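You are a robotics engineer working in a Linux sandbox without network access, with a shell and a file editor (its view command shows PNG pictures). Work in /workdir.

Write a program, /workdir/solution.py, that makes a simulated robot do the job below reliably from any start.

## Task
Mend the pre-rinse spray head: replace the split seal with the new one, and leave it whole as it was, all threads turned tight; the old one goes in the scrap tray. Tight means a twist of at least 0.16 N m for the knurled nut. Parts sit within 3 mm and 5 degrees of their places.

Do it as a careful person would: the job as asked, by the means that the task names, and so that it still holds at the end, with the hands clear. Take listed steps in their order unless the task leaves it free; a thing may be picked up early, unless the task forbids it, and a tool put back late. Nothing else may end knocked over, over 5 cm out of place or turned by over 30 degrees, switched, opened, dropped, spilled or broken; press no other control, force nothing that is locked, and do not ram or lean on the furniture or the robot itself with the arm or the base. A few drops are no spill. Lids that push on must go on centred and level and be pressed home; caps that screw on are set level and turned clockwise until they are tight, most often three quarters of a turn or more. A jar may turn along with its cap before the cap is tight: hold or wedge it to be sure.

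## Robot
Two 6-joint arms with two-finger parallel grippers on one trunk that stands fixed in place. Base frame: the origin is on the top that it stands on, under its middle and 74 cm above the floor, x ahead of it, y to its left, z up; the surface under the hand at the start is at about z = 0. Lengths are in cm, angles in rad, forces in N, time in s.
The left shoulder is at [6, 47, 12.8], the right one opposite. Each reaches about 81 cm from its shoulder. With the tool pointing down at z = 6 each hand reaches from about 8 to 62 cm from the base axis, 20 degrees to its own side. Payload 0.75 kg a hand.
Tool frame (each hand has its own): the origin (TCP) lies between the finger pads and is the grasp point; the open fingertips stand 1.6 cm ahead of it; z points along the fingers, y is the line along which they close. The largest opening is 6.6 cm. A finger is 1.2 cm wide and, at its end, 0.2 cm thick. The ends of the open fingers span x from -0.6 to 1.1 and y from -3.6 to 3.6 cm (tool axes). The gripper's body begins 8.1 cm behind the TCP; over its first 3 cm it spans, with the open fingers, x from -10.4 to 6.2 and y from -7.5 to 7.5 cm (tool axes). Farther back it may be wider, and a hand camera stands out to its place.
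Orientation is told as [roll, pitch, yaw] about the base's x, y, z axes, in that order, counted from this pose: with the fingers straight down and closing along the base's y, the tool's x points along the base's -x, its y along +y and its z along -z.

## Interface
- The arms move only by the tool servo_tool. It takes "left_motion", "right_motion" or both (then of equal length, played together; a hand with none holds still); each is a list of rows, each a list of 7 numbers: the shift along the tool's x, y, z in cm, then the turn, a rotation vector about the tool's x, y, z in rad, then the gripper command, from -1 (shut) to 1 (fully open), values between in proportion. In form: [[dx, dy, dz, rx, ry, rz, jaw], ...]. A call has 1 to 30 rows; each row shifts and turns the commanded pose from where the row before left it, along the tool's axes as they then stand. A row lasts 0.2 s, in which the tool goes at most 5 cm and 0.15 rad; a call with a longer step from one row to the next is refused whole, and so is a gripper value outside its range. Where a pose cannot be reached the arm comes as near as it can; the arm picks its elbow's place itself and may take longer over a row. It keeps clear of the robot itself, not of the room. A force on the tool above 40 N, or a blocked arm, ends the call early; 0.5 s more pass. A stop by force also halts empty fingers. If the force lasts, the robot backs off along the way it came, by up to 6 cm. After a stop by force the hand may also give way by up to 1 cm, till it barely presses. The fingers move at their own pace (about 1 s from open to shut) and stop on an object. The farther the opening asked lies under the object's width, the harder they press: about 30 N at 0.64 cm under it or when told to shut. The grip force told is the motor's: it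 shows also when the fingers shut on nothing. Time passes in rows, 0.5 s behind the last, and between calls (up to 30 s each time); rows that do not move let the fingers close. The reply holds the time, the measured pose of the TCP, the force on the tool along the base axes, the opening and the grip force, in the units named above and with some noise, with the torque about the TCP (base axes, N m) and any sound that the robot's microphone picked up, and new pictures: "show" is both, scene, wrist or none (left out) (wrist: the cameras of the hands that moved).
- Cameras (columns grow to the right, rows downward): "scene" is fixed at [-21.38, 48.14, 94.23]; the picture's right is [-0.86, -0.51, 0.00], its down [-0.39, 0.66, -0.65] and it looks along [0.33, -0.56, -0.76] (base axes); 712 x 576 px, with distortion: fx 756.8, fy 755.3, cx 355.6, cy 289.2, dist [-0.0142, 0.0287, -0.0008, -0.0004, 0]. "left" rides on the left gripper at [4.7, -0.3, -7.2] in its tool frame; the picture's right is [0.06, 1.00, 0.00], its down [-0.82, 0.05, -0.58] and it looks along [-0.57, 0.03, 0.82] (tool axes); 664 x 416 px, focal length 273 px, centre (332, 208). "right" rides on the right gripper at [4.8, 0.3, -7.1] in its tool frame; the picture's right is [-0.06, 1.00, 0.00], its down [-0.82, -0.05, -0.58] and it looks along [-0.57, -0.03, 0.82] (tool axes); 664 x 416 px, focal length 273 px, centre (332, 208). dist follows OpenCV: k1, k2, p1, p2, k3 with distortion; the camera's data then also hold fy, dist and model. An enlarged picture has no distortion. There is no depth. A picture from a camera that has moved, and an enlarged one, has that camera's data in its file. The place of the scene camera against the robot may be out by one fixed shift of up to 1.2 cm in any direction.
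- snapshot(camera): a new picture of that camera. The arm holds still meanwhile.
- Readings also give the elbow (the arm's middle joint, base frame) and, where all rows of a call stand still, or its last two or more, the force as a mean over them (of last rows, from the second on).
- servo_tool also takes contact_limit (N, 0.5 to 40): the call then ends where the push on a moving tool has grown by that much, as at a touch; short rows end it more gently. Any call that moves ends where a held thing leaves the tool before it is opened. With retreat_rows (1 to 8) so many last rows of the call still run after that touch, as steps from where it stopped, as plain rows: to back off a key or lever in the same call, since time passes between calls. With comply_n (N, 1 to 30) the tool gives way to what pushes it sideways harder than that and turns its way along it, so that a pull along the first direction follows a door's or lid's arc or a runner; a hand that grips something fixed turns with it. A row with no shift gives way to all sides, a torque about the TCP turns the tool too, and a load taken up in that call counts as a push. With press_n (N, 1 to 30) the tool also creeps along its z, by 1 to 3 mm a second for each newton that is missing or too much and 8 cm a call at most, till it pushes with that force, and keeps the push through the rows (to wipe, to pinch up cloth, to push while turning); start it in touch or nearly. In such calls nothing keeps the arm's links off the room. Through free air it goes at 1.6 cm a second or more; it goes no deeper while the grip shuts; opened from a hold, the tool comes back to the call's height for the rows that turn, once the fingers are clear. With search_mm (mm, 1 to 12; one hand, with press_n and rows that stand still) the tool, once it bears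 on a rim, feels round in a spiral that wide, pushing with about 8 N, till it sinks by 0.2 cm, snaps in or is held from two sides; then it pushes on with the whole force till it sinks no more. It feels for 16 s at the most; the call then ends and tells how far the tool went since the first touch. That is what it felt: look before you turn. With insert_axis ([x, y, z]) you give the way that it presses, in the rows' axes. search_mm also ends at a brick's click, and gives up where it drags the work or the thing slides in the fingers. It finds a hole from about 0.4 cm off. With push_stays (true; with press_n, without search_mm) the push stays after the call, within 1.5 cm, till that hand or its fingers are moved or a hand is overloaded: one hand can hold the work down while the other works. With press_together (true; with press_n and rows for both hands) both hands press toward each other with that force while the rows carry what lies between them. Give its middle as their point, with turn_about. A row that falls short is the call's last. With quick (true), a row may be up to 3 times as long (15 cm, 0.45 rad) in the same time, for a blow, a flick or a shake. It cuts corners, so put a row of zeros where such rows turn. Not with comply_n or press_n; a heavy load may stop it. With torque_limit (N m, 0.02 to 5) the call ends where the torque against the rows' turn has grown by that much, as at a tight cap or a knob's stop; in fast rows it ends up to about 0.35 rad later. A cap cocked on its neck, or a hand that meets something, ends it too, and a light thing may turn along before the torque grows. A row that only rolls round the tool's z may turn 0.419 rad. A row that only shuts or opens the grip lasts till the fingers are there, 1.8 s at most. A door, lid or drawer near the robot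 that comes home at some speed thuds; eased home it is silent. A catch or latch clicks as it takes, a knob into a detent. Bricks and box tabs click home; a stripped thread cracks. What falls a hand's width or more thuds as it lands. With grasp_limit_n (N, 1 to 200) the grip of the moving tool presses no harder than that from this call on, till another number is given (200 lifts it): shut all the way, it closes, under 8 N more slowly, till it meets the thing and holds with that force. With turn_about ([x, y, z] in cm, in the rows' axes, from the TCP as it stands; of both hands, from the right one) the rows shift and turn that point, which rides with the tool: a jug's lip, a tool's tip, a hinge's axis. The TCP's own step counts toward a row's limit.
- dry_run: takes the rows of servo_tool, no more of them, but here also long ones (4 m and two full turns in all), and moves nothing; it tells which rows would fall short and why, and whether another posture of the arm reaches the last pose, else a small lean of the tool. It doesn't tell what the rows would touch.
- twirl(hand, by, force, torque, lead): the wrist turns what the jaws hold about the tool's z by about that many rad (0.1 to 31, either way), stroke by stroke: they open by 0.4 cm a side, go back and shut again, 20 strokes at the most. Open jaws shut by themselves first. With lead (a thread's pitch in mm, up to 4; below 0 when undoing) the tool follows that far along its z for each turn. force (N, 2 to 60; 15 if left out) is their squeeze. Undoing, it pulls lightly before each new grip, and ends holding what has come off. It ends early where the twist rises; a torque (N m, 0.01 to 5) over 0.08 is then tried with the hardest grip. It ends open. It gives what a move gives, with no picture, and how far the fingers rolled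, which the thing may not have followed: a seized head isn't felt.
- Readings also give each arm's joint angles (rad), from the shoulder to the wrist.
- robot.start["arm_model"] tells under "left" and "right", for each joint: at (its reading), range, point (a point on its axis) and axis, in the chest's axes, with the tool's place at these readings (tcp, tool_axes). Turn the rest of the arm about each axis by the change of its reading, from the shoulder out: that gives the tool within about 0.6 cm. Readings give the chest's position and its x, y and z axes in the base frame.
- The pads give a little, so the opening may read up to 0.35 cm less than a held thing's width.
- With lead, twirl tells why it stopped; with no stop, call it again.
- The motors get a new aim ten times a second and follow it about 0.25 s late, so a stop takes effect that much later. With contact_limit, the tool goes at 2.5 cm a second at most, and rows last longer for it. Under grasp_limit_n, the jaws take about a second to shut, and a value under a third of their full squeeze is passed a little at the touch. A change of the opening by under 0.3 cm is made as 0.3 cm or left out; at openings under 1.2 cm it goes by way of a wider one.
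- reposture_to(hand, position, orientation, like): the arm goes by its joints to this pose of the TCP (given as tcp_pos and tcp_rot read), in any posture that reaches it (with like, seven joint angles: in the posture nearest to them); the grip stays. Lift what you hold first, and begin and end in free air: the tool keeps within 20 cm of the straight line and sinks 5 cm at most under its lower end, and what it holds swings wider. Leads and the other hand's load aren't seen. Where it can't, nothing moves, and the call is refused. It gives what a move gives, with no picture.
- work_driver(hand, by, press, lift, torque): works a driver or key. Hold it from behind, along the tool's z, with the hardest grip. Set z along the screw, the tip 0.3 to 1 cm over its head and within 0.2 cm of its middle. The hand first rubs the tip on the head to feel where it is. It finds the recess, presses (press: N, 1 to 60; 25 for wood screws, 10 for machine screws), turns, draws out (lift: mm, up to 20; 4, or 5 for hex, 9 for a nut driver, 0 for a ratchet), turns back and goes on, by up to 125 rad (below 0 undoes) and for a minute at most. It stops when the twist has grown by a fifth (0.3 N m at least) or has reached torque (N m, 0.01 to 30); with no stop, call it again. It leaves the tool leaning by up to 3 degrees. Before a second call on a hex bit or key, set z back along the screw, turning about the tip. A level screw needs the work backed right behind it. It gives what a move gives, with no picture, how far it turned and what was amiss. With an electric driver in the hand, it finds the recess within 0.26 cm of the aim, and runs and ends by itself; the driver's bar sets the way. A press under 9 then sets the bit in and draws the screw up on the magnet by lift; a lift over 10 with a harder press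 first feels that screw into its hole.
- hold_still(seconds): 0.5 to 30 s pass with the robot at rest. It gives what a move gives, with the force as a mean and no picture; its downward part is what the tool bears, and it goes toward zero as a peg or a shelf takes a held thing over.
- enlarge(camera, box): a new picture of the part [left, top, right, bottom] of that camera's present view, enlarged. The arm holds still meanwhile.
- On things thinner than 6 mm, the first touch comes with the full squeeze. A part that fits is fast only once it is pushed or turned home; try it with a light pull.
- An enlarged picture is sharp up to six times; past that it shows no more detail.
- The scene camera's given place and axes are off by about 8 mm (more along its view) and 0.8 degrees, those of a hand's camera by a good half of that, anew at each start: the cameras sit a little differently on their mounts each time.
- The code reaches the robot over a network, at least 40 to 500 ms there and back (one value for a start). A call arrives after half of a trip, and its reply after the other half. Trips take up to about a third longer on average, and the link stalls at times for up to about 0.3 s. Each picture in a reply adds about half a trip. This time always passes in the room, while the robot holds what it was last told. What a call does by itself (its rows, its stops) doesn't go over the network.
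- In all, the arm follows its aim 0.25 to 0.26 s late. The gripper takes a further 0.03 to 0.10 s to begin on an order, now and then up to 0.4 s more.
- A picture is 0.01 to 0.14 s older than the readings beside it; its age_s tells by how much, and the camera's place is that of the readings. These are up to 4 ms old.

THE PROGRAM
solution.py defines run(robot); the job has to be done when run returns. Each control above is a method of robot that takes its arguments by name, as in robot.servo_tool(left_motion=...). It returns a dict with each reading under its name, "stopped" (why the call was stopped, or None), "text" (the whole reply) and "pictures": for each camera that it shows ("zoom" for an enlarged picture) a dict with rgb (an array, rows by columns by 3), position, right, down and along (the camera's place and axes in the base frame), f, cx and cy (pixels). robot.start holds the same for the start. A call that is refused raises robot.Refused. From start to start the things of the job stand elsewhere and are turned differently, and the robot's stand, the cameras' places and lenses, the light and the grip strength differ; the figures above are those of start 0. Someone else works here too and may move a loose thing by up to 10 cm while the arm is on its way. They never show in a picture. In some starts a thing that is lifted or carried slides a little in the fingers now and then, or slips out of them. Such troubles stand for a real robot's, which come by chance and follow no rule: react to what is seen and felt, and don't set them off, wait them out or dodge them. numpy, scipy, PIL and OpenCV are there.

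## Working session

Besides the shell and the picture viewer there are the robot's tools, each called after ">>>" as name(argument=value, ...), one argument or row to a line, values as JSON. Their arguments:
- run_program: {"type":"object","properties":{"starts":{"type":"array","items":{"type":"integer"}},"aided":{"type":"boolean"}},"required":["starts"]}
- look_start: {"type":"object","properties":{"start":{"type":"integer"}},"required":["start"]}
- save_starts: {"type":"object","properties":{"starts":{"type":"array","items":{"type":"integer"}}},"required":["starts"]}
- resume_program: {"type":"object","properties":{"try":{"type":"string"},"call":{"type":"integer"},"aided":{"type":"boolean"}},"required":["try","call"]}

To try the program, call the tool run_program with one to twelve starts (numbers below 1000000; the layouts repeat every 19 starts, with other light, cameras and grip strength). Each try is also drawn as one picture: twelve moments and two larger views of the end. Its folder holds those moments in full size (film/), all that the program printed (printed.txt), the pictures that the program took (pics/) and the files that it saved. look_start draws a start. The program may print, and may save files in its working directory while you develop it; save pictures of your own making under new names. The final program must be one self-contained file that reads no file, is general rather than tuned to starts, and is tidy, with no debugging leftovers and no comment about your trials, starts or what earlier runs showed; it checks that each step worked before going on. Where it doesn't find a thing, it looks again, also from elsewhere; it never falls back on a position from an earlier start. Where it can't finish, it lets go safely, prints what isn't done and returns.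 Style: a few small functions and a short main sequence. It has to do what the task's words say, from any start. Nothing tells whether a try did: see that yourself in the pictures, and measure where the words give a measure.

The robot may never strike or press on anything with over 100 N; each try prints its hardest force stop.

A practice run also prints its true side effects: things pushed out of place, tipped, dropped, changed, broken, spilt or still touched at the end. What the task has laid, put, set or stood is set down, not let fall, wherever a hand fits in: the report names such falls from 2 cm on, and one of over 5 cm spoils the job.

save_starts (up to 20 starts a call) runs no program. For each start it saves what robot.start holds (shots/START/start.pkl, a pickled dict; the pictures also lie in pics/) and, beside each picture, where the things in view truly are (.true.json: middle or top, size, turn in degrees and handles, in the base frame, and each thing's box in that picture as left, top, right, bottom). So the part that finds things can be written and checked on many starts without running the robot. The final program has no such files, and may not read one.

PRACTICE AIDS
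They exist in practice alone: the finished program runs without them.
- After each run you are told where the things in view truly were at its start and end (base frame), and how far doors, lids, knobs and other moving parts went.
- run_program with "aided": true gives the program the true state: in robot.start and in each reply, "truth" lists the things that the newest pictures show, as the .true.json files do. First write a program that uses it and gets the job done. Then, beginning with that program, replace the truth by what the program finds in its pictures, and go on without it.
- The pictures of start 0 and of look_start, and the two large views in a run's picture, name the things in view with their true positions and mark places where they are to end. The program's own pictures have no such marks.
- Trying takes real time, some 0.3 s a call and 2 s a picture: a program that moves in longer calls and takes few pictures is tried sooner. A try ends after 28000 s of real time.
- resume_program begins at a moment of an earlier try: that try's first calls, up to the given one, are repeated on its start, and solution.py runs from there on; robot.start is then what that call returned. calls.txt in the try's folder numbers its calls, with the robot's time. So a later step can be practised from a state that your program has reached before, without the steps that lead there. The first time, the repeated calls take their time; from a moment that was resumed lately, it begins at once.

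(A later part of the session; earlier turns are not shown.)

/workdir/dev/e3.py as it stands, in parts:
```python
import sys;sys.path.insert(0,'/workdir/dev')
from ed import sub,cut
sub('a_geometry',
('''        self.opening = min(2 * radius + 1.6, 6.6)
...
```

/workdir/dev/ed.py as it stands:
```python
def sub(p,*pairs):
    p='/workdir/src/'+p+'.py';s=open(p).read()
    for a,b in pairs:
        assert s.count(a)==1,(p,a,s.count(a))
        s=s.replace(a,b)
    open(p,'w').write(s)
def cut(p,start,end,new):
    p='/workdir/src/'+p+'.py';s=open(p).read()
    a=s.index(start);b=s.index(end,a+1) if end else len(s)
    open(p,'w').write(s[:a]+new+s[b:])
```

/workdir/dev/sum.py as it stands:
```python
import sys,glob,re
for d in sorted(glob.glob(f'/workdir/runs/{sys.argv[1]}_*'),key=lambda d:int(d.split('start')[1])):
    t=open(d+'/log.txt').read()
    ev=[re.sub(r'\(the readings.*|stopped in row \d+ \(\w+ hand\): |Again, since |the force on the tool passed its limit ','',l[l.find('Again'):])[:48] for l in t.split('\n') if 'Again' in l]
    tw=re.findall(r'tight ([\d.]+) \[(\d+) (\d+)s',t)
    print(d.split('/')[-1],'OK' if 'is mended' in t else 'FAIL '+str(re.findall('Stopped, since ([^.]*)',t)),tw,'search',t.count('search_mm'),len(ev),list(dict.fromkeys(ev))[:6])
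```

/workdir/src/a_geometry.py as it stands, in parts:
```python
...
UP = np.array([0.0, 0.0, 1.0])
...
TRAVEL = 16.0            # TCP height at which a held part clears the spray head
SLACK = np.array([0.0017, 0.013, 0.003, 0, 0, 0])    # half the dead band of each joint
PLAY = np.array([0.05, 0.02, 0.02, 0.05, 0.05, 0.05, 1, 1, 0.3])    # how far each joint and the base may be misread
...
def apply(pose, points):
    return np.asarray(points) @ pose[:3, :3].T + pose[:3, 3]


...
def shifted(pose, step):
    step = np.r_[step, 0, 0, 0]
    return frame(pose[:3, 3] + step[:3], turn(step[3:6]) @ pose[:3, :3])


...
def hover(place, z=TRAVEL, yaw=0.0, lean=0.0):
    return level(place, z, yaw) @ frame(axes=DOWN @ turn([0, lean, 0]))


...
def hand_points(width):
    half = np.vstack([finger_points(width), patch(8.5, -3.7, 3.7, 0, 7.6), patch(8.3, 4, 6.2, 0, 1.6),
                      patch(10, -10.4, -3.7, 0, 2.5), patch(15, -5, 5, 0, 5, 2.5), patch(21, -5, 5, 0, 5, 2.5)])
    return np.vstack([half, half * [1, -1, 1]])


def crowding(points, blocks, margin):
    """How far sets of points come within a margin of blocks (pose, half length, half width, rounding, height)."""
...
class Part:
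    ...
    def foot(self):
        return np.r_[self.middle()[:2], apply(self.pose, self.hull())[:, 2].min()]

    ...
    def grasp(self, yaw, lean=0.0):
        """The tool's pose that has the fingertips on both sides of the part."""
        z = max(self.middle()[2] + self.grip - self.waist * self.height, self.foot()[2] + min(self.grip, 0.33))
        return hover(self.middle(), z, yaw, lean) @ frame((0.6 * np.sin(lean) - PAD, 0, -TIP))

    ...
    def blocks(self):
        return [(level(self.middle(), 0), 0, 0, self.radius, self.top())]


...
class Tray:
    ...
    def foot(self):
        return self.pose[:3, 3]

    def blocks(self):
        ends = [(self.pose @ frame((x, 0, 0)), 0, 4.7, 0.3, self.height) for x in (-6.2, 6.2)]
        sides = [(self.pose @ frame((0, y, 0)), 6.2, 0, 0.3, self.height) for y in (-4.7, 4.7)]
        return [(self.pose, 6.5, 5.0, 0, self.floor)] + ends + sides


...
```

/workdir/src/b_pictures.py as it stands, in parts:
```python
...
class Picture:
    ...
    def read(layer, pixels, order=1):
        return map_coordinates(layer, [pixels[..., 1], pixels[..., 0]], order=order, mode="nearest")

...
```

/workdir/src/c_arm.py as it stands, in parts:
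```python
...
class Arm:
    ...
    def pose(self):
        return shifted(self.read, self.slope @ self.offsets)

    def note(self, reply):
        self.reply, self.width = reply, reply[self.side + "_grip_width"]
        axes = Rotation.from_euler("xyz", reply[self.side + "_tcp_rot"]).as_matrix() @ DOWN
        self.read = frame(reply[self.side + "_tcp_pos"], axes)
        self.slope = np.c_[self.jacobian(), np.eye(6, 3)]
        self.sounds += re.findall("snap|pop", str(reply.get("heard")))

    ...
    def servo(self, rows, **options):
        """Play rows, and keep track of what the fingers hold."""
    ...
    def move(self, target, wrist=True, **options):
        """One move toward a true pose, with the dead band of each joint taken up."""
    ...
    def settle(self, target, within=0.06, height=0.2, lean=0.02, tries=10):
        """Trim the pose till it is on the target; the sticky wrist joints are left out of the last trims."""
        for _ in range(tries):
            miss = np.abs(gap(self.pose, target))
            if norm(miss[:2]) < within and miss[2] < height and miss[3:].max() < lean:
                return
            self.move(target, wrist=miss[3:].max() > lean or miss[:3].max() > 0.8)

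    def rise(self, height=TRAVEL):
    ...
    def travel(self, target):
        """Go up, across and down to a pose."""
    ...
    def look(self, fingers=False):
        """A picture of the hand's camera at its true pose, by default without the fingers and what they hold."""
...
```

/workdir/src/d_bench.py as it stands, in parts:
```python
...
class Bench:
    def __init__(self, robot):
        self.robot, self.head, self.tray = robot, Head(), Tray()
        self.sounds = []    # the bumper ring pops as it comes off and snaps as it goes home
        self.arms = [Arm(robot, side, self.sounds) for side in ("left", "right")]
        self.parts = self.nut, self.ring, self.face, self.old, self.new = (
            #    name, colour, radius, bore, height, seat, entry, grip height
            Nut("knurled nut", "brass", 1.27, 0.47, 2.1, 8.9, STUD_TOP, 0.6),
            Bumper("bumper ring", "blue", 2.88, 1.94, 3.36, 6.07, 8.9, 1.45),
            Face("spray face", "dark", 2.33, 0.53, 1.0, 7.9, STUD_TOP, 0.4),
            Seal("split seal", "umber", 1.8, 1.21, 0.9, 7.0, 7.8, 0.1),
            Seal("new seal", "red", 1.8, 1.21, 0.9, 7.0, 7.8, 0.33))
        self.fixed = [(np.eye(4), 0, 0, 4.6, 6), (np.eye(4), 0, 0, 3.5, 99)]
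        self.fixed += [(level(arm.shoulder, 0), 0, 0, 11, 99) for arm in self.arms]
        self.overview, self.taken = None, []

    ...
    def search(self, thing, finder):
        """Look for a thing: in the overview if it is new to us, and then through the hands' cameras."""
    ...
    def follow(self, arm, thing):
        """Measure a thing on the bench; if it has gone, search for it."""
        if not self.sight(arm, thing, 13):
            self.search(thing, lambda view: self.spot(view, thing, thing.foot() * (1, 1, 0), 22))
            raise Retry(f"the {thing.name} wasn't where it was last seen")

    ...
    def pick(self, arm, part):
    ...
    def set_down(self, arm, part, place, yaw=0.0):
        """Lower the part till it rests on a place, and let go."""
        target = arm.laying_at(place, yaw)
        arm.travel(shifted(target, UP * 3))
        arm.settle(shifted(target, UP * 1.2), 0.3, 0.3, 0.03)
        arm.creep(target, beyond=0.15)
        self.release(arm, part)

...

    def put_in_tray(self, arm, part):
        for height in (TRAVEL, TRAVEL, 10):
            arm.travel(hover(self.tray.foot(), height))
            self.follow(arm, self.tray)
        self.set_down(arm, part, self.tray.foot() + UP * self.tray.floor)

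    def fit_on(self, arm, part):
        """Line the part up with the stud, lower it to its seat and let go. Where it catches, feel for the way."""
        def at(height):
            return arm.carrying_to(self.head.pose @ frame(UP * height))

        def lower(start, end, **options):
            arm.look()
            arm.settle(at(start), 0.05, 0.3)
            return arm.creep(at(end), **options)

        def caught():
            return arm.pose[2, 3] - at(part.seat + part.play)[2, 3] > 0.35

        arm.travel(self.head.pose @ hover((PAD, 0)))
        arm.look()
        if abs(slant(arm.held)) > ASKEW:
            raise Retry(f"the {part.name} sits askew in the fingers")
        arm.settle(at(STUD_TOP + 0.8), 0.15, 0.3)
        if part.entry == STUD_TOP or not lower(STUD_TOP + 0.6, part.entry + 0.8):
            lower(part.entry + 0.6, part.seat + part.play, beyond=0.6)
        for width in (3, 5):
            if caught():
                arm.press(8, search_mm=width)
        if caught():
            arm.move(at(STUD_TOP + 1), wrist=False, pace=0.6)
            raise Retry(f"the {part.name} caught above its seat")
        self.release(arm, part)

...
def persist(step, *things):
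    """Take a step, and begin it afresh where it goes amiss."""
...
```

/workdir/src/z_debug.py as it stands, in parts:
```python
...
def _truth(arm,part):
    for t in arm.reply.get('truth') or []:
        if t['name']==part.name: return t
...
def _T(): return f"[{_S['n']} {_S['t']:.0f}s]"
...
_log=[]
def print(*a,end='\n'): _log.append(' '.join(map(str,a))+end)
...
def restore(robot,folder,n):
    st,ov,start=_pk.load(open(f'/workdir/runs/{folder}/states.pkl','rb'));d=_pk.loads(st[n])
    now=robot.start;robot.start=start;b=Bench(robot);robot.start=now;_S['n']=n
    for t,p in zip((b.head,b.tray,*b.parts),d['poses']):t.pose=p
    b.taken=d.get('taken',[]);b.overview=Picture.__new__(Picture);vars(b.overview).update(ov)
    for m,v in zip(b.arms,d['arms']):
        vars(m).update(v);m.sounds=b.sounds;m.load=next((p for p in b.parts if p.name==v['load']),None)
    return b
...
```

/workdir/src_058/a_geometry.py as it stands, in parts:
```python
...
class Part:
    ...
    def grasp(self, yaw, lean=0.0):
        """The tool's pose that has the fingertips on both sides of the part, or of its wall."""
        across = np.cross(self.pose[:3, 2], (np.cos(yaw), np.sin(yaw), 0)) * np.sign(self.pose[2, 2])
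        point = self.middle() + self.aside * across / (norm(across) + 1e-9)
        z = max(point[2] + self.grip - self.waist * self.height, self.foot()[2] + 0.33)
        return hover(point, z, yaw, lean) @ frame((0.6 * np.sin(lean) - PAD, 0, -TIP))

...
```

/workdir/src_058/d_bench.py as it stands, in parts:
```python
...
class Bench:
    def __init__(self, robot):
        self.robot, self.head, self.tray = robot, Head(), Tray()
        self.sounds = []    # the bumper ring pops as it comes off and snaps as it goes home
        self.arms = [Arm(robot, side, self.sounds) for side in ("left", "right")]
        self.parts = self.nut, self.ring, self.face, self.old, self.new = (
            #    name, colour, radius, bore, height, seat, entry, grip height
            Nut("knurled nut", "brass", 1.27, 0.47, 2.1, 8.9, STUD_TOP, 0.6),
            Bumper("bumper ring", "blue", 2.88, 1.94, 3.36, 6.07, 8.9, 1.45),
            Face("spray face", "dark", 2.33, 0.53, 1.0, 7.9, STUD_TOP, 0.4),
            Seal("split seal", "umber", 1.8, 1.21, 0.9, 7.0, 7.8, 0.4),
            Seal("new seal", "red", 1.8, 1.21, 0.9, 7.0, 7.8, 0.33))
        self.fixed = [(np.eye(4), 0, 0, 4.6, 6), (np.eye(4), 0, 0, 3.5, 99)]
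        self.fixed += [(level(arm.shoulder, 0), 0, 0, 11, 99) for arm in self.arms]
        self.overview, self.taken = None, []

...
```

```bash
cd /workdir; python3 - <<'E'
import sys;sys.path.insert(0,'/workdir/dev')
from ed import *
sub('a_geometry',("self.foot()[2] + min(self.grip, 0.33))","self.foot()[2] + 0.33)"))
sub('d_bench',('7.0, 7.8, 0.1)','7.0, 7.8, 0.4)'))
E
cat > dev/t_g.py <<'E'

def trial(robot):
    b=restore(robot,FOLDER,CALL)
    a=b.arms[0] if b.arms[0].pose[2,3]<20 else b.arms[1]
    def rep():
        a.note(robot.servo_tool(**{a.side+'_motion':[[0,0,0,0,0,0,a.jaw]]},show='both'))
        t=_truth(a,b.old)
        print('z',a.pose[2,3].round(2),'w',a.width,t and apply(inv(a.pose),t['centre']),t and t.get('tilt'),_T())
    def lift(arm,part,fitted):
        rep()
        for k in range(9):
            arm.move(shifted(arm.pose,UP*0.6),wrist=False);rep()
    b.lift=lift
    try:
        b.pick(a,b.old)
        a.rise();rep();a.look();rep()
        a.travel(hover(b.tray.foot()));rep()
        a.look();rep();rep()
    except Retry as e: print('RETRY',e)
    _log[:]=[l for l in _log if 'sight' not in l]
E
dev/tg 053_start112 269
```

```text
1283 solution.py
```

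>>> resume_program(
  try="053_start112",
  call=269,
  aided=true,
)

```text
start 112: the program ran to its end; ended at 416 s after 42 calls; force stops 0; side effects: spray old seal is still touched; picture: runs/060_start112/film.png
truly, at the start (base frame, cm): new seal middle [7.6, -13.5, 0.5], turned 163.0 degrees; spray face middle [12.5, 7.0, 8.4], turned -90.0 degrees; bumper ring middle [12.5, 7.0, 7.7], turned -90.0 degrees; knurled nut middle [12.5, 7.0, 9.9], turned -90.0 degrees; spray scrap top [11.9, 25.7, 0.4], turned -106.0 degrees; leaflet middle [44.4, 13.4, 13.3], turned -104.0 degrees; scrap tray middle [11.9, 25.7, 1.3], turned -106.0 degrees; tap spares box middle [51.5, -39.0, 5.0], turned -95.0 degrees
truly, at the end (base frame, cm): new seal middle [7.6, -13.5, 0.5], turned 163.0 degrees; bumper ring middle [22.0, -3.4, 1.7], turned -90.0 degrees; knurled nut middle [19.6, 17.6, 1.1], turned 149.0 degrees; split seal middle [10.2, 26.1, 14.3], turned -99.0 degrees; spray scrap top [11.9, 25.7, 0.4], turned -106.0 degrees; scrap tray middle [11.9, 25.7, 1.3], turned -106.0 degrees; tap spares box middle [51.5, -39.0, 5.0], turned -95.0 degrees; leaflet middle [44.4, 13.4, 13.3], turned -104.0 degrees
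  pick left split seal [269 0s]
   reg 0.91 err [-2.06  0.26 -0.23 -0.5  -1.78 -0.63] z 9.9
   creep False [ 0.01  0.11 -0.24] F [-2.3, 8.9, -1.3]
   shut 3.49 31.9
z 8.89 w 3.49 [-1.61 -0.65  1.35] 0 [283 386s]
z 9.18 w 3.49 [-1.6  -0.63  1.35] 1 [285 388s]
z 9.88 w 3.49 [-1.6  -0.61  1.26] 2 [287 390s]
z 10.27 w 3.49 [-1.59 -0.6   1.36] 2 [289 392s]
z 11.03 w 3.49 [-1.59 -0.67  1.34] 3 [291 394s]
z 11.57 w 3.49 [-1.65 -0.6   1.38] 4 [293 396s]
z 12.17 w 1.73 [-1.53 -0.63  1.7 ] 3 [295 398s]
z 12.75 w 1.75 [-1.43 -0.59  1.69] 4 [297 400s]
z 13.48 w 1.75 [-1.43 -0.58  1.74] 5 [299 402s]
z 13.95 w 1.75 [-1.43 -0.67  1.73] 6 [301 404s]
z 15.81 w 1.75 [-1.43 -0.68  1.68] 5 [303 406s]
   held split seal 0.48 [0.26 0.   1.86] [0.59 0.  ] w 1.73 bel [10.58  7.44 14.43]  true [12.3, 6.8, 14.2] tilt 5
z 15.88 w 1.73 [-1.43 -0.63  1.65] 5 [305 409s]
z 15.93 w 1.73 [-0.81 -0.73  1.52] 1 [308 413s]
   held split seal 0.9 [0.37 0.03 2.26] [ 0.69 -3.34] w 1.73 bel [ 9.   26.76 14.08]  true [10.2, 26.0, 14.3] tilt 1
z 15.88 w 1.73 [-0.82 -0.76  1.57] 1 [310 415s]
z 15.85 w 1.73 [-0.84 -0.64  1.54] 1 [311 416s]
```

```bash
cd /workdir; cat > dev/t_g.py <<'E'

def trial(robot):
    b=restore(robot,FOLDER,CALL)
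    a=b.arms[0] if b.arms[0].pose[2,3]<20 else b.arms[1]
    def rep():
        a.note(robot.servo_tool(**{a.side+'_motion':[[0,0,0,0,0,0,a.jaw]]},show='scene'))
        t=_truth(a,b.old)
        print('z',a.pose[2,3].round(2),'w',a.width,a.reply[a.side+'_grasp_force'],t and apply(inv(a.pose),t['centre']),t and t.get('tilt'))
    def lift(arm,part,fitted):
        rep()
        arm.move(shifted(arm.pose,UP*1.8),wrist=False,pace=0.6);rep()
        a.servo([[0,0,0,0,0,0,a.jaw]]*3,grasp_limit_n=5);rep()
        for k in range(4):
            arm.move(shifted(arm.pose,UP*0.6),wrist=False);rep()
        a.servo([[0,0,0,0,0,0,a.jaw]]*3,grasp_limit_n=200);rep()
    b.lift=lift
    try:
        b.pick(a,b.old)
    except Retry as e: print('RETRY',e)
    _log[:]=[l for l in _log if 'sight' not in l]
E
dev/tg 053_start112 269; grep -n -B1 -A9 "put_in_tray left split seal \[338" runs/053_start117/log.txt | cut -c1-170
```

```text
1283 solution.py
80-   creep False [-0.04  0.02  0.  ] F [2.3, -11.2, -1.9]
81:  put_in_tray left split seal [338 394s]
82-   STOP
83-     [336 393s] left 1 rows [ 0.03  0.08 -0.58  0.01 -0.    0.  ] jaw -1.00 -> [17.54, -3.19, 12.18] F [1.4, -7.7, -3.8] w 3.43 
84-     [337 394s] left 1 rows [ 0.    0.01 -0.6   0.01 -0.   -0.  ] jaw -1.00 -> [17.52, -3.12, 12.96] F [4.0, -15.8, 0.6] w 1.7 
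85-     [338 394s] left 1 rows [-0.02 -0.04 -0.38  0.01 -0.   -0.  ] jaw -1.00 -> [17.51, -3.1, 13.35] F [2.3, -11.2, -1.9] w 1.7 
86-     [339 395s] left 2 rows [ 0.06 -0.35 -2.98  0.   -0.    0.  ] jaw -1.00 -> [17.54, -2.93, 16.02] F [-1.1, 1.2, -7.5] w 1.7 
87-     [340 398s] left 6 rows [ 4.14 14.56 -1.21 -0.05  0.01 -0.02] jaw -1.00 -> [13.64, 11.46, 17.45] F [-0.7, -1.5, 0.9] w 0.0 stopped in row 6 (left hand): the held t
88-   SOUND [340 398s] ['thud']
89-Again, since the split seal slipped out of the fingers.
90-  find left split seal [341 399s]
```

>>> resume_program(
  try="053_start112",
  call=269,
  aided=true,
)

```text
start 112: the program ran to its end; ended at 399 s after 24 calls; force stops 0; side effects: none; picture: runs/061_start112/film.png
truly, at the start (base frame, cm): new seal middle [7.6, -13.5, 0.5], turned 163.0 degrees; spray face middle [12.5, 7.0, 8.4], turned -90.0 degrees; bumper ring middle [12.5, 7.0, 7.7], turned -90.0 degrees; knurled nut middle [12.5, 7.0, 9.9], turned -90.0 degrees; spray scrap top [11.9, 25.7, 0.4], turned -106.0 degrees; leaflet middle [44.4, 13.4, 13.3], turned -104.0 degrees; scrap tray middle [11.9, 25.7, 1.3], turned -106.0 degrees; tap spares box middle [51.5, -39.0, 5.0], turned -95.0 degrees
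truly, at the end (base frame, cm): new seal middle [7.6, -13.5, 0.5], turned 163.0 degrees; spray face middle [23.7, 34.3, 0.5], turned -90.0 degrees; bumper ring middle [22.0, -3.4, 1.7], turned -90.0 degrees; split seal middle [12.5, 7.0, 7.5], turned -57.0 degrees; spray scrap top [11.9, 25.7, 0.4], turned -106.0 degrees; scrap tray middle [11.9, 25.7, 1.3], turned -106.0 degrees; leaflet middle [44.4, 13.4, 13.3], turned -104.0 degrees; tap spares box middle [51.5, -39.0, 5.0], turned -95.0 degrees
  pick left split seal [269 0s]
   reg 0.91 err [-2.06  0.26 -0.23 -0.5  -1.78 -0.63] z 9.9
   creep False [0.01 0.06 0.06] F [-0.4, 3.4, 1.5]
   shut 3.49 32.1
z 8.98 w 3.49 32.2 [-1.59 -0.57  1.45] 0
z 10.52 w 3.49 32.0 [-1.6  -0.6   1.52] 2
z 10.55 w 3.56 7.2 [-1.61 -0.63  1.55] 2
z 11.18 w 3.56 7.6 [-1.6  -0.64  1.49] 3
z 11.54 w 3.56 6.5 [-1.61 -0.59  1.55] 3
z 12.32 w 3.47 6.3 [-1.61 -0.64  1.96] 4
   STOP
     [288 392s] left 1 rows [ 0.02 -0.02 -0.6   0.01 -0.    0.  ] jaw -1.00 -> [12.93, 7.56, 11.74] F [0.5, -4.8, -4.5] w 3.56 
     [289 393s] left 1 rows [0. 0. 0. 0. 0. 0.] jaw -1.00 -> [12.93, 7.55, 11.76] F [0.5, -5.2, -4.0] w 3.56 
     [290 395s] left 1 rows [ 0.02 -0.03 -0.6   0.01 -0.    0.  ] jaw -1.00 -> [12.89, 7.54, 12.52] F [1.9, -3.7, -3.9] w 3.33 
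     [291 396s] left 1 rows [0. 0. 0. 0. 0. 0.] jaw -1.00 -> [12.92, 7.55, 12.54] F [0.8, -3.5, -3.2] w 3.47 
     [292 397s] left 1 rows [ 0.02 -0.04 -0.6   0.01 -0.    0.  ] jaw -1.00 -> [12.88, 7.53, 13.09] F [-0.5, 2.6, 0.0] w 1.98 stopped in row 1 (left hand): the held thing left the tool; the comman
RETRY the split seal slipped out of the fingers
```

```bash
cd /workdir; python3 - <<'E'
import glob,re
for d in sorted(glob.glob('runs/04[2-8]_*')+glob.glob('runs/05[1-3]_*')):
    try: t=open(d+'/log.txt').read()
    except: continue
    if 'INJECT' in t: continue
    L=t.split('\n')
    for i,l in enumerate(L):
        if 'slipped' in l:
            ph=next(x for x in L[i::-1] if re.match(r'  (pick|lay_down|put_in_tray|fit_on)',x))
            h=next((x for x in L[i:i-4:-1] if ' rows ' in x),'')
            m=re.search(r'(\d+) rows .*-> (\[.*?\])',h)
            print(d[5:],ph.strip()[:34],m and m.groups(),'OK' if 'is mended' in t else 'FAIL')
E
python3 - <<'E'
import glob,re,numpy as np
seen={}
for d in sorted(glob.glob('/workdir/runs/05[23]_*')):
    s=int(d.split('start')[1])%19
    m=re.search(r'survey .*?\] (\[.*?\]) (\S+) tray (\[.*?\]) seal (\[.*?\])',open(d+'/log.txt').read())
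    f=lambda x:np.array(x[1:-1].split(),float)
    seen[s]=(f(m[1]).round(),float(m[2]),(f(m[3])-f(m[1])).round(),np.linalg.norm(f(m[3])-f(m[1])).round())
for s in sorted(seen): print(s,*seen[s])
E
```

```text
042_start43 pick right spray face [215 332s] ('1', '[12.64, -8.68, 11.72]') OK
043_start51 pick right spray face [249 367s] ('1', '[32.54, -8.2, 12.31]') OK
046_start65 pick right knurled nut [543 626s] ('6', '[23.44, -20.53, 12.3]') OK
047_start76 pick right split seal [250 416s] ('1', '[17.56, -7.57, 12.77]') OK
047_start79 lay_down right knurled nut [151 20 ('5', '[19.92, -16.26, 17.35]') FAIL
048_start82 lay_down left knurled nut [162 217 ('6', '[13.43, 1.17, 16.44]') FAIL
048_start86 lay_down right knurled nut [146 22 ('5', '[23.21, -13.13, 16.35]') FAIL
048_start87 lay_down right new seal [379 589s] None FAIL
048_start89 lay_down right knurled nut [174 26 ('6', '[32.71, -8.08, 16.59]') OK
048_start91 lay_down right spray face [228 319 ('5', '[26.18, -16.47, 16.73]') OK
048_start93 fit_on left new seal [416 542s] ('1', '[13.1, 6.94, 10.46]') OK
051_start82 pick left spray face [407 496s] ('6', '[16.45, 14.63, 13.12]') OK
053_start112 put_in_tray left split seal [284 3 ('7', '[11.62, 26.06, 17.37]') FAIL
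053_start112 pick left spray face [407 543s] ('6', '[24.47, 33.99, 13.56]') FAIL
053_start117 pick left split seal [282 345s] ('1', '[17.55, -3.31, 12.96]') FAIL
053_start117 put_in_tray left split seal [338 3 ('6', '[13.64, 11.46, 17.45]') FAIL
053_start123 pick left split seal [268 374s] ('1', '[27.67, -3.0, 12.2]') OK
0 [17. -6.] -0.5 [-2. 15.] 15.0
1 [13.  7.] 0.5 [-9. 18.] 21.0
2 [ 11. -11.] -0.9 [ 4. 16.] 17.0
3 [19. -3.] -0.4 [-4. 15.] 15.0
4 [22.  7.] -0.1 [ 5. 15.] 16.0
5 [13. -7.] -0.3 [ 3. 16.] 16.0
6 [12.  1.] -0.3 [-6. 21.] 22.0
7 [23.  3.] -0.3 [-8. 20.] 22.0
8 [27. -8.] -0.6 [ 9. 31.] 32.0
9 [26. -2.] 0.7 [-10.  15.] 17.0
10 [ 23. -13.] -0.1 [-6. 19.] 20.0
11 [12.  0.] -0.1 [-5. 29.] 29.0
12 [ 27. -12.] 0.0 [-3. 28.] 28.0
13 [32. -9.] 1.1 [-10.  13.] 16.0
14 [21.  4.] 0.4 [-3. 29.] 29.0
15 [18. -7.] 0.3 [ 7. 17.] 18.0
16 [23.  2.] -0.5 [-12.  14.] 18.0
17 [11.  8.] 0.9 [-1. 19.] 19.0
18 [ 23. -12.] -0.0 [-2. 24.] 24.0
```

```bash
cd /workdir; python3 - <<'E'
import sys;sys.path.insert(0,'/workdir/dev')
from ed import *
sub('a_geometry',("SLACK = np","LOW = 6.6                # and at which it clears the tray's rim\nSLACK = np"))
cut('d_bench',"    def put_in_tray(","    def fit_on(",'''    def carry_low(self, arm, place):
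        """Come down as soon as the way to a place is clear, and keep what is held close over the bench."""
        way = [hover(each, LOW) for each in np.linspace(arm.pose[:3, 3], place, 25)]
        hand = hand_points(arm.width)
        crowded = crowding(np.array([apply(pose, hand) for pose in way[:-1]]), self.blocks(arm.load), 2)
        arm.travel(way[np.flatnonzero(np.r_[1, crowded])[-1]])
        arm.settle(way[-1], 0.4, 0.5, 0.04, 3)

    def put_in_tray(self, arm, part):
        for _ in range(3):
            self.carry_low(arm, self.tray.foot())
            self.follow(arm, self.tray)
        self.set_down(arm, part, self.tray.foot() + UP * self.tray.floor)

''')
E
cat > dev/t_g.py <<'E'

def trial(robot):
    b=restore(robot,FOLDER,CALL)
    a=b.arms[0] if b.arms[0].pose[2,3]<20 else b.arms[1]
    b.pick(a,b.old);n=len(_H)
    persist(b.bring,b.old,b.tray)
    print('\n'.join(_H[n:n+12]))
E
dev/tg 053_start112 269
```

```text
1279 solution.py
```

>>> resume_program(
  try="053_start112",
  call=269,
  aided=true,
)

```text
start 112: the program ran to its end; ended at 418 s after 41 calls; force stops 0; side effects: none; picture: runs/062_start112/film.png
truly, at the start (base frame, cm): new seal middle [7.6, -13.5, 0.5], turned 163.0 degrees; spray face middle [12.5, 7.0, 8.4], turned -90.0 degrees; bumper ring middle [12.5, 7.0, 7.7], turned -90.0 degrees; knurled nut middle [12.5, 7.0, 9.9], turned -90.0 degrees; spray scrap top [11.9, 25.7, 0.4], turned -106.0 degrees; leaflet middle [44.4, 13.4, 13.3], turned -104.0 degrees; scrap tray middle [11.9, 25.7, 1.3], turned -106.0 degrees; tap spares box middle [51.5, -39.0, 5.0], turned -95.0 degrees
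truly, at the end (base frame, cm): new seal middle [7.6, -13.5, 0.5], turned 163.0 degrees; spray face middle [23.7, 34.3, 0.5], turned -90.0 degrees; bumper ring middle [22.0, -3.4, 1.7], turned -90.0 degrees; knurled nut middle [19.6, 17.6, 1.1], turned 149.0 degrees; split seal middle [11.8, 25.9, 0.9], turned -101.0 degrees; spray scrap top [11.9, 25.7, 0.4], turned -106.0 degrees; scrap tray middle [11.9, 25.7, 1.3], turned -106.0 degrees; tap spares box middle [51.5, -39.0, 5.0], turned -95.0 degrees; leaflet middle [44.4, 13.4, 13.3], turned -104.0 degrees
 F [0.8, -6.5, -1.6]
  put_in_tray left split seal [285 388s]
   held split seal 0.9 [0.42 0.02 2.51] [ 1.41 -1.85] w 1.73 bel [ 9.05 26.71  4.51]  true [10.3, 26.0, 4.8] tilt 0
   sight scrap tray True 1.0 [10.53 26.43 -0.12] tilt 0.3 75.0 z 6.6  true [11.9, 25.7, 1.3] tilt 0
   held split seal 0.88 [0.39 0.02 2.53] [ 2.4  -1.57] w 1.73 bel [10.18 26.39  4.45]  true [11.5, 25.7, 4.8] tilt 1
   sight scrap tray True 1.0 [10.49 26.37 -0.14] tilt 0.1 75.0 z 6.5  true [11.9, 25.7, 1.3] tilt 0
   held split seal 0.9 [0.38 0.02 2.55] [ 2.6  -1.51] w 1.73 bel [10.23 26.32  4.47]  true [11.5, 25.7, 4.8] tilt 1
   sight scrap tray True 1.0 [10.52 26.37 -0.12] tilt 0.2 75.0 z 6.6  true [11.9, 25.7, 1.3] tilt 0
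   creep False [ 0.    0.01 -0.14] F [-4.2, 9.1, -0.5]
  find left split seal [306 411s]
   grasp [-0.74  0.  ]
   sight split seal True 0.95 [10.61 26.39 -0.4 ] tilt 0.2 0.0 z 16.2  true [11.8, 25.9, 0.9] tilt 0
   sight scrap tray True 1.0 [10.58 26.36 -0.11] tilt 0.4 75.0 z 16.3  true [11.9, 25.7, 1.3] tilt 0
     [286 389s] left 2 rows [ 0.08 -0.28 -2.94  0.    0.    0.  ] jaw -1.00 -> [12.94, 7.36, 15.89] F [0.6, 1.2, -7.4] w 1.75 
     [287 390s] left 3 rows [ 0.42  8.82 -0.75 -0.07  0.01  0.01] jaw -1.00 -> [12.15, 15.6, 17.12] F [1.5, -10.7, 2.4] w 1.73 
     [288 392s] left 4 rows [-0.13  0.3  11.11 -0.04  0.01  0.  ] jaw -1.00 -> [12.11, 16.06, 6.91] F [1.8, -3.0, 4.4] w 1.73 
     [289 393s] left 4 rows [ 0.6   9.99 -0.6   0.03 -0.01 -0.02] jaw -1.00 -> [11.49, 25.99, 7.14] F [2.4, -8.6, -1.5] w 1.73 
     [290 394s] left 1 rows [ 0.71  0.21  0.75 -0.03  0.01  0.03] jaw -1.00 -> [10.83, 26.24, 6.84] F [1.3, -0.4, 4.1] w 1.73 
     [291 395s] left 1 rows [0. 0. 0. 0. 0. 0.] jaw -1.00 -> [10.81, 26.27, 6.8] F [0.2, -0.7, 3.2] w 1.73 
     [292 396s] left 1 rows [-1.14 -0.42 -0.19  0.01 -0.   -0.02] jaw -1.00 -> [11.58, 26.42, 6.57] F [-3.3, 8.2, -1.1] w 1.73 
     [293 397s] left 1 rows [-0.25 -0.4  -0.27  0.01 -0.   -0.01] jaw -1.00 -> [11.91, 26.04, 6.73] F [-2.4, 8.4, -1.3] w 1.73 
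     [294 398s] left 1 rows [0. 0. 0. 0. 0. 0.] jaw -1.00 -> [11.93, 26.0, 6.75] F [-4.3, 8.8, -0.3] w 1.73 
     [295 400s] left 1 rows [0. 0. 0. 0. 0. 0.] jaw -1.00 -> [11.97, 25.93, 6.79] F [-2.6, 6.3, 0.1] w 1.73 
     [296 402s] left 1 rows [-0.39  0.13  0.8  -0.01  0.05  0.  ] jaw -1.00 -> [12.35, 25.83, 6.08] F [-2.1, 4.0, 2.2] w 1.73 
     [297 402s] left 1 rows [-0.16  0.09  1.78  0.    0.   -0.  ] jaw -1.00 -> [12.53, 25.63, 4.56] F [-0.1, -1.4, 5.6] w 1.73
```

```bash
cd /workdir; dev/mk
```

```text
1272 solution.py
```

>>> run_program(
  starts=[124,125,126,127,128,129,130,131,132,133,134,135],
)

```text
start 124: the program ran to its end; ended at 994 s after 743 calls; force stops 0; side effects: none; picture: runs/063_start124/film.png
truly, at the start (base frame, cm): new seal middle [15.8, -15.7, 0.5], turned -110.0 degrees; spray face middle [22.5, -13.0, 8.4], turned -90.0 degrees; bumper ring middle [22.5, -13.0, 7.7], turned -90.0 degrees; knurled nut middle [22.5, -13.0, 9.9], turned -90.0 degrees; spray scrap top [16.1, 6.0, 0.4], turned -91.0 degrees; leaflet middle [48.2, -1.4, 13.3], turned -72.0 degrees
truly, at the end (base frame, cm): spray face middle [22.5, -13.0, 8.4], turned -97.0 degrees; bumper ring middle [22.5, -13.0, 7.7], turned -88.0 degrees; knurled nut middle [22.5, -13.0, 9.9], turned 86.0 degrees; split seal middle [16.1, 6.0, 0.9], turned -76.0 degrees; spray scrap top [16.1, 6.0, 0.4], turned -91.0 degrees; tap spares box middle [61.5, -59.0, 5.0], turned -95.0 degrees
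The spray head is mended.

start 125: the program ran to its end; ended at 904 s after 711 calls; force stops 0; side effects: none; picture: runs/063_start125/film.png
truly, at the start (base frame, cm): new seal middle [23.6, -19.6, 0.5], turned -61.0 degrees; spray face middle [12.5, -3.0, 8.4], turned -90.0 degrees; bumper ring middle [12.5, -3.0, 7.7], turned -90.0 degrees; knurled nut middle [12.5, -3.0, 9.9], turned -90.0 degrees; spray scrap top [7.9, 26.0, 0.4], turned -105.0 degrees; leaflet middle [51.1, -8.9, 13.3], turned -92.0 degrees; scrap tray middle [7.9, 26.0, 1.3], turned -105.0 degrees
truly, at the end (base frame, cm): spray face middle [12.5, -3.1, 8.4], turned -95.0 degrees; bumper ring middle [12.5, -3.0, 7.7], turned -89.0 degrees; knurled nut middle [12.5, -3.0, 9.9], turned 77.0 degrees; split seal middle [7.9, 26.1, 0.9], turned -79.0 degrees; spray scrap top [7.9, 26.0, 0.4], turned -105.0 degrees; tap spares box middle [51.5, -49.0, 5.0], turned -95.0 degrees; scrap tray middle [7.9, 26.0, 1.3], turned -105.0 degrees
The spray head is mended.

start 126: the program ran to its end; ended at 1185 s after 795 calls; force stops 0; side effects: none; picture: runs/063_start126/film.png
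truly, at the start (base frame, cm): new seal middle [20.1, -10.7, 0.5], turned -40.0 degrees; spray face middle [27.5, -13.0, 8.4], turned -90.0 degrees; bumper ring middle [27.5, -13.0, 7.7], turned -90.0 degrees; knurled nut middle [27.5, -13.0, 9.9], turned -90.0 degrees; spray scrap top [24.1, 15.1, 0.4], turned -77.0 degrees; scrap tray middle [24.1, 15.1, 1.3], turned -77.0 degrees; leaflet middle [60.9, -7.3, 13.3], turned -96.0 degrees
truly, at the end (base frame, cm): spray face middle [27.5, -13.0, 8.4], turned -96.0 degrees; bumper ring middle [27.5, -13.0, 7.7], turned -90.0 degrees; knurled nut middle [27.5, -13.0, 9.9], turned 91.0 degrees; split seal middle [24.1, 14.4, 0.9], turned -105.0 degrees; spray scrap top [24.1, 13.4, 0.4], turned -77.0 degrees; scrap tray middle [24.1, 13.4, 1.3], turned -77.0 degrees
The spray head is mended.

start 127: the program ran to its end; ended at 1039 s after 794 calls; force stops 0; side effects: none; picture: runs/063_start127/film.png
truly, at the start (base frame, cm): new seal middle [13.5, -11.2, 0.5], turned -158.0 degrees; spray face middle [32.5, -8.0, 8.4], turned -90.0 degrees; bumper ring middle [32.5, -8.0, 7.7], turned -90.0 degrees; knurled nut middle [32.5, -8.0, 9.9], turned -90.0 degrees; spray scrap top [22.9, 5.4, 0.4], turned -120.0 degrees; scrap tray middle [22.9, 5.4, 1.3], turned -120.0 degrees; leaflet middle [59.5, -14.4, 13.3], turned -107.0 degrees
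truly, at the end (base frame, cm): spray face middle [32.5, -8.1, 8.4], turned -93.0 degrees; bumper ring middle [32.5, -8.0, 7.7], turned -81.0 degrees; knurled nut middle [32.5, -8.0, 9.9], turned 91.0 degrees; split seal middle [22.8, 5.3, 0.9], turned -103.0 degrees; spray scrap top [22.9, 5.4, 0.4], turned -120.0 degrees
Again, since the bumper ring is no longer under the hand.
The spray head is mended.

start 128: the program ran to its end; ended at 875 s after 689 calls; force stops 0; side effects: none; picture: runs/063_start128/film.png
truly, at the start (base frame, cm): new seal middle [12.6, -9.2, 0.5], turned 152.0 degrees; spray face middle [22.5, 2.0, 8.4], turned -90.0 degrees; bumper ring middle [22.5, 2.0, 7.7], turned -90.0 degrees; knurled nut middle [22.5, 2.0, 9.9], turned -90.0 degrees; spray scrap top [19.7, 31.0, 0.4], turned -116.0 degrees; leaflet middle [56.7, 3.6, 13.3], turned -87.0 degrees; scrap tray middle [19.7, 31.0, 1.3], turned -116.0 degrees
truly, at the end (base frame, cm): spray face middle [22.5, 2.0, 8.4], turned -92.0 degrees; bumper ring middle [22.5, 2.0, 7.7], turned -92.0 degrees; knurled nut middle [22.5, 2.0, 9.9], turned 105.0 degrees; split seal middle [19.6, 31.0, 0.9], turned -91.0 degrees; spray scrap top [19.7, 31.0, 0.4], turned -116.0 degrees; scrap tray middle [19.7, 31.0, 1.3], turned -116.0 degrees; tap spares box middle [61.5, -44.0, 5.0], turned -95.0 degrees
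The spray head is mended.

start 129: the program ran to its end; ended at 1168 s after 793 calls; force stops 0; side effects: none; picture: runs/063_start129/film.png
truly, at the start (base frame, cm): new seal middle [12.0, -19.2, 0.5], turned -101.0 degrees; spray face middle [17.5, -8.0, 8.4], turned -90.0 degrees; bumper ring middle [17.5, -8.0, 7.7], turned -90.0 degrees; knurled nut middle [17.5, -8.0, 9.9], turned -90.0 degrees; spray scrap top [24.5, 8.8, 0.4], turned -62.0 degrees; tap spares box middle [56.5, -54.0, 5.0], turned -95.0 degrees; leaflet middle [52.5, -15.8, 13.3], turned -105.0 degrees
truly, at the end (base frame, cm): spray face middle [17.5, -8.0, 8.4], turned -87.0 degrees; bumper ring middle [17.5, -8.0, 7.7], turned -83.0 degrees; knurled nut middle [17.5, -8.0, 9.9], turned -121.0 degrees; split seal middle [24.4, 8.7, 0.9], turned -78.0 degrees; spray scrap top [24.5, 8.8, 0.4], turned -62.0 degrees; tap spares box middle [56.5, -54.0, 5.0], turned -95.0 degrees
Again, since the knurled nut slipped out of the fingers.
The spray head is mended.

start 130: the program ran to its end; ended at 966 s after 787 calls; force stops 0; side effects: none; picture: runs/063_start130/film.png
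truly, at the start (base frame, cm): new seal middle [33.6, 8.2, 0.5], turned 70.0 degrees; spray face middle [22.5, 2.0, 8.4], turned -90.0 degrees; bumper ring middle [22.5, 2.0, 7.7], turned -90.0 degrees; knurled nut middle [22.5, 2.0, 9.9], turned -90.0 degrees; spray scrap top [10.4, 15.5, 0.4], turned -88.0 degrees; scrap tray middle [10.4, 15.5, 1.3], turned -88.0 degrees; leaflet middle [59.7, 12.5, 13.3], turned -97.0 degrees
truly, at the end (base frame, cm): spray face middle [22.5, 2.1, 8.4], turned -100.0 degrees; bumper ring middle [22.5, 2.0, 7.7], turned -92.0 degrees; knurled nut middle [22.5, 2.0, 9.9], turned 25.0 degrees; split seal middle [10.4, 15.4, 0.9], turned -101.0 degrees; spray scrap top [10.4, 15.4, 0.4], turned -88.0 degrees; tap spares box middle [61.5, -44.0, 5.0], turned -95.0 degrees
Again, since the knurled nut is no longer under the hand.
The spray head is mended.

start 131: the program ran to its end; ended at 953 s after 749 calls; force stops 0; side effects: none; picture: runs/063_start131/film.png
truly, at the start (base frame, cm): new seal middle [7.6, -13.5, 0.5], turned 163.0 degrees; spray face middle [12.5, 7.0, 8.4], turned -90.0 degrees; bumper ring middle [12.5, 7.0, 7.7], turned -90.0 degrees; knurled nut middle [12.5, 7.0, 9.9], turned -90.0 degrees; spray scrap top [11.9, 25.7, 0.4], turned -106.0 degrees; leaflet middle [44.4, 13.4, 13.3], turned -104.0 degrees; tap spares box middle [51.5, -39.0, 5.0], turned -95.0 degrees; scrap tray middle [11.9, 25.7, 1.3], turned -106.0 degrees
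truly, at the end (base frame, cm): spray face middle [12.5, 7.0, 8.4], turned -87.0 degrees; bumper ring middle [12.5, 7.0, 7.7], turned -90.0 degrees; knurled nut middle [12.5, 7.0, 9.9], turned 116.0 degrees; split seal middle [11.8, 26.2, 0.9], turned -79.0 degrees; spray scrap top [11.9, 26.0, 0.4], turned -106.0 degrees; tap spares box middle [51.5, -39.0, 5.0], turned -95.0 degrees; scrap tray middle [11.9, 26.0, 1.3], turned -106.0 degrees; leaflet middle [44.4, 13.4, 13.3], turned -104.0 degrees
The spray head is mended.

start 132: the program ran to its end; ended at 939 s after 748 calls; force stops 0; side effects: none; picture: runs/063_start132/film.png
truly, at the start (base frame, cm): new seal middle [16.0, -20.8, 0.5], turned 78.0 degrees; spray face middle [22.5, -13.0, 8.4], turned -90.0 degrees; bumper ring middle [22.5, -13.0, 7.7], turned -90.0 degrees; knurled nut middle [22.5, -13.0, 9.9], turned -90.0 degrees; spray scrap top [20.6, 10.9, 0.4], turned -56.0 degrees; scrap tray middle [20.6, 10.9, 1.3], turned -56.0 degrees; leaflet middle [62.2, -6.6, 13.3], turned -89.0 degrees
truly, at the end (base frame, cm): spray face middle [22.5, -13.0, 8.4], turned -100.0 degrees; bumper ring middle [22.5, -13.0, 7.7], turned -84.0 degrees; knurled nut middle [22.5, -13.0, 9.9], turned 5.0 degrees; split seal middle [20.5, 10.9, 0.9], turned -107.0 degrees; spray scrap top [20.6, 10.9, 0.4], turned -56.0 degrees; tap spares box middle [61.5, -59.0, 5.0], turned -95.0 degrees
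The spray head is mended.

start 133: the program ran to its end; ended at 931 s after 717 calls; force stops 0; side effects: none; picture: runs/063_start133/film.png
truly, at the start (base frame, cm): new seal middle [6.5, -14.9, 0.5], turned -117.0 degrees; spray face middle [17.5, -8.0, 8.4], turned -90.0 degrees; bumper ring middle [17.5, -8.0, 7.7], turned -90.0 degrees; knurled nut middle [17.5, -8.0, 9.9], turned -90.0 degrees; spray scrap top [15.1, 6.8, 0.4], turned -110.0 degrees; tap spares box middle [56.5, -54.0, 5.0], turned -95.0 degrees; leaflet middle [53.6, -8.1, 13.3], turned -86.0 degrees
truly, at the end (base frame, cm): spray face middle [17.4, -8.0, 8.4], turned -90.0 degrees; bumper ring middle [17.5, -8.0, 7.7], turned -93.0 degrees; knurled nut middle [17.5, -8.0, 9.9], turned 98.0 degrees; split seal middle [15.0, 7.0, 0.9], turned -102.0 degrees; spray scrap top [15.1, 6.8, 0.4], turned -110.0 degrees; tap spares box middle [56.5, -54.0, 5.0], turned -95.0 degrees
The spray head is mended.

start 134: the program ran to its end; ended at 1020 s after 793 calls; force stops 0; side effects: none; picture: runs/063_start134/film.png
truly, at the start (base frame, cm): new seal middle [10.2, -14.7, 0.5], turned 115.0 degrees; spray face middle [12.5, 7.0, 8.4], turned -90.0 degrees; bumper ring middle [12.5, 7.0, 7.7], turned -90.0 degrees; knurled nut middle [12.5, 7.0, 9.9], turned -90.0 degrees; spray scrap top [3.6, 24.9, 0.4], turned -74.0 degrees; tap spares box middle [51.5, -39.0, 5.0], turned -95.0 degrees; leaflet middle [45.2, 11.0, 13.3], turned -106.0 degrees
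truly, at the end (base frame, cm): spray face middle [12.5, 7.0, 8.4], turned -90.0 degrees; bumper ring middle [12.5, 7.0, 7.7], turned -89.0 degrees; knurled nut middle [12.5, 7.0, 9.9], turned 85.0 degrees; split seal middle [3.5, 24.9, 0.9], turned -90.0 degrees; spray scrap top [3.6, 24.9, 0.4], turned -74.0 degrees; tap spares box middle [51.5, -39.0, 5.0], turned -95.0 degrees; scrap tray middle [3.6, 24.9, 1.3], turned -74.0 degrees; leaflet middle [45.2, 11.0, 13.3], turned -106.0 degrees
The spray head is mended.

start 135: the program ran to its end; ended at 934 s after 758 calls; force stops 0; side effects: none; picture: runs/063_start135/film.png
truly, at the start (base frame, cm): new seal middle [14.7, -24.7, 0.5], turned 139.0 degrees; spray face middle [12.5, -8.0, 8.4], turned -90.0 degrees; bumper ring middle [12.5, -8.0, 7.7], turned -90.0 degrees; knurled nut middle [12.5, -8.0, 9.9], turned -90.0 degrees; spray scrap top [16.7, 8.6, 0.4], turned -112.0 degrees; tap spares box middle [51.5, -54.0, 5.0], turned -95.0 degrees
truly, at the end (base frame, cm): spray face middle [12.5, -8.0, 8.4], turned -87.0 degrees; bumper ring middle [12.5, -8.0, 7.7], turned -88.0 degrees; knurled nut middle [12.5, -8.0, 9.9], turned 82.0 degrees; split seal middle [16.5, 8.5, 0.9], turned -22.0 degrees; spray scrap top [16.7, 8.6, 0.4], turned -112.0 degrees; tap spares box middle [51.5, -54.0, 5.0], turned -95.0 degrees
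Again, since the knurled nut slipped out of the fingers.
The spray head is mended.
```

```bash
cd /workdir; python3 dev/sum.py 063; for s in 126 131; do echo == $s; grep -n -E "survey|put_in_tray|scrap tray|held split|lay_down|place|creep True" runs/063_start$s/log.txt | cut -c1-150; done
```

```text
063_start124 OK [('0.37', '721', '955')] search 0 0 []
063_start125 OK [('0.33', '689', '868')] search 2 0 []
063_start126 OK [('0.36', '769', '1139')] search 2 0 []
063_start127 OK [('0.3', '771', '998')] search 0 1 ['the bumper ring is no longer under the hand.']
063_start128 OK [('0.34', '672', '850')] search 1 0 []
063_start129 OK [('0.32', '770', '1124')] search 0 1 ['the knurled nut slipped out of the fingers.']
063_start130 OK [('0.36', '769', '941')] search 0 1 ['the knurled nut is no longer under the hand.']
063_start131 OK [('0.35', '734', '931')] search 1 0 []
063_start132 OK [('0.35', '724', '901')] search 2 0 []
063_start133 OK [('0.29', '694', '892')] search 2 0 []
063_start134 OK [('0.42', '777', '996')] search 0 0 []
063_start135 OK [('0.36', '734', '895')] search 1 1 ['the knurled nut slipped out of the fingers.']
== 126
7:survey [20 38s] [ 27.5 -11. ] 0.6 tray [23.78 17.38] seal [20.08 -8.88]
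19:  lay_down right knurled nut [156 262s]
20:   place [ 23.  -24.5   0. ] 0
35:  lay_down right bumper ring [204 325s]
36:   place [20.  1.  0.] 0
50:  lay_down right spray face [249 396s]
51:   place [ 29.  -24.5   0. ] 0
53:   creep True [-0.06 -0.04  0.  ] F [-5.1, -2.8, 1.1]
66:  lay_down right split seal [298 460s]
67:   place [12.5 -0.5  0. ] 0
68:   held split seal 0.88 [ 0.29 -0.    2.44] [ 1.2  -0.34] w 1.72 bel [12.2  -0.63 13.96] 
75:   creep True [-0.02 -0.04  0.15] F [-1.9, 1.8, 5.1]
77:  put_in_tray left split seal [351 535s]
78:   held split seal 0.86 [0.39 0.02 1.82] [ 1.17 -1.56] w 1.7 bel [23.4  17.35  4.92] 
79:   sight scrap tray True 1.0 [23.6  17.38 -0.16] tilt 0.2 -76.0 z 6.3 
80:   held split seal 0.88 [0.41 0.03 1.79] [ 0.86 -1.81] w 1.7 bel [23.39 17.38  4.95] 
81:   sight scrap tray True 1.0 [23.6  17.38 -0.16] tilt 0.2 -76.0 z 6.3 
82:   held split seal 0.88 [0.41 0.02 1.8 ] [ 1.04 -1.64] w 1.7 bel [23.39 17.4   4.95] 
83:   sight scrap tray True 1.0 [23.61 17.38 -0.16] tilt 0.3 -76.0 z 6.3 
87:   sight scrap tray True 1.0 [23.71 15.7  -0.2 ] tilt 0.5 -76.0 z 15.9 
102:   creep True [0.01 0.03 0.79] F [-4.8, -9.2, 0.0]
118:   creep True [-0.04  0.03  0.09] F [-3.8, -7.5, -4.1]
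135:   creep True [ 0.   -0.1   1.07] F [-7.3, -10.5, -2.1]
156:   creep True [-0.01  0.03 -0.14] F [-7.1, -8.6, -2.1]
168:   sight scrap tray True 1.0 [23.72 15.68 -0.17] tilt 0.4 -76.0 z 16.3 
== 131
7:survey [23 40s] [12.6  7.5] -0.5 tray [12.16 25.85] seal [  7.55 -12.83]
19:  lay_down left knurled nut [167 242s]
20:   place [21.6 -1.5  0. ] 0
36:  lay_down left bumper ring [227 318s]
37:   place [21.6 18.   0. ] 0
52:  lay_down left spray face [271 367s]
53:   place [23.1 28.5  0. ] 0
67:  put_in_tray left split seal [309 409s]
68:   held split seal 0.94 [ 0.2  -0.01  2.26] [ 2.37 -0.09] w 1.73 bel [11.93 26.06  4.83] 
69:   sight scrap tray True 1.0 [12.03 26.26 -0.12] tilt 0.1 74.0 z 6.6 
70:   held split seal 0.94 [0.18 0.01 2.34] [ 2.18 -0.52] w 1.73 bel [11.94 26.11  4.73] 
71:   sight scrap tray True 1.0 [12.03 26.28 -0.11] tilt 0.1 74.0 z 6.6 
72:   held split seal 0.94 [ 0.18 -0.    2.33] [ 2.55 -0.05] w 1.73 bel [11.89 26.12  4.74] 
73:   sight scrap tray True 1.0 [12.03 26.27 -0.1 ] tilt 0.2 74.0 z 6.6 
74:   creep True [-0.03  0.18 -0.07] F [-0.8, 1.6, -0.9]
78:   sight scrap tray True 1.0 [12.17 26.61 -0.09] tilt 0.3 74.0 z 16.5 
86:  lay_down right new seal [353 466s]
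87:   place [11.1 -4.5  0. ] 0
89:   creep True [ 0.    0.1  -0.05] F [-0.5, -0.2, 5.4]
102:   creep True [-0.09 -0.07  0.22] F [-5.5, 10.4, -0.4]
117:   creep True [ 0.   -0.05  0.06] F [-3.5, 3.3, 1.8]
134:   creep True [0.04 0.02 1.07] F [-2.8, 11.0, -1.7]
156:   creep True [ 0.03 -0.02 -0.13] F [-1.8, 6.2, -0.7]
167:   sight scrap tray True 1.0 [12.13 26.64 -0.1 ] tilt 0.4 74.0 z 16.1 
```

```bash
cd /workdir; python3 - <<'E'
import sys;sys.path.insert(0,'/workdir/dev')
from ed import *
sub('d_bench',("        self.set_down(arm, part, self.tray.foot() + UP * self.tray.floor)",
"        self.set_down(arm, part, self.tray.foot() + UP * (self.tray.floor + 0.4))    # no fingertip may drag the tray"))
E
dev/mk
```

```text
1272 solution.py
```

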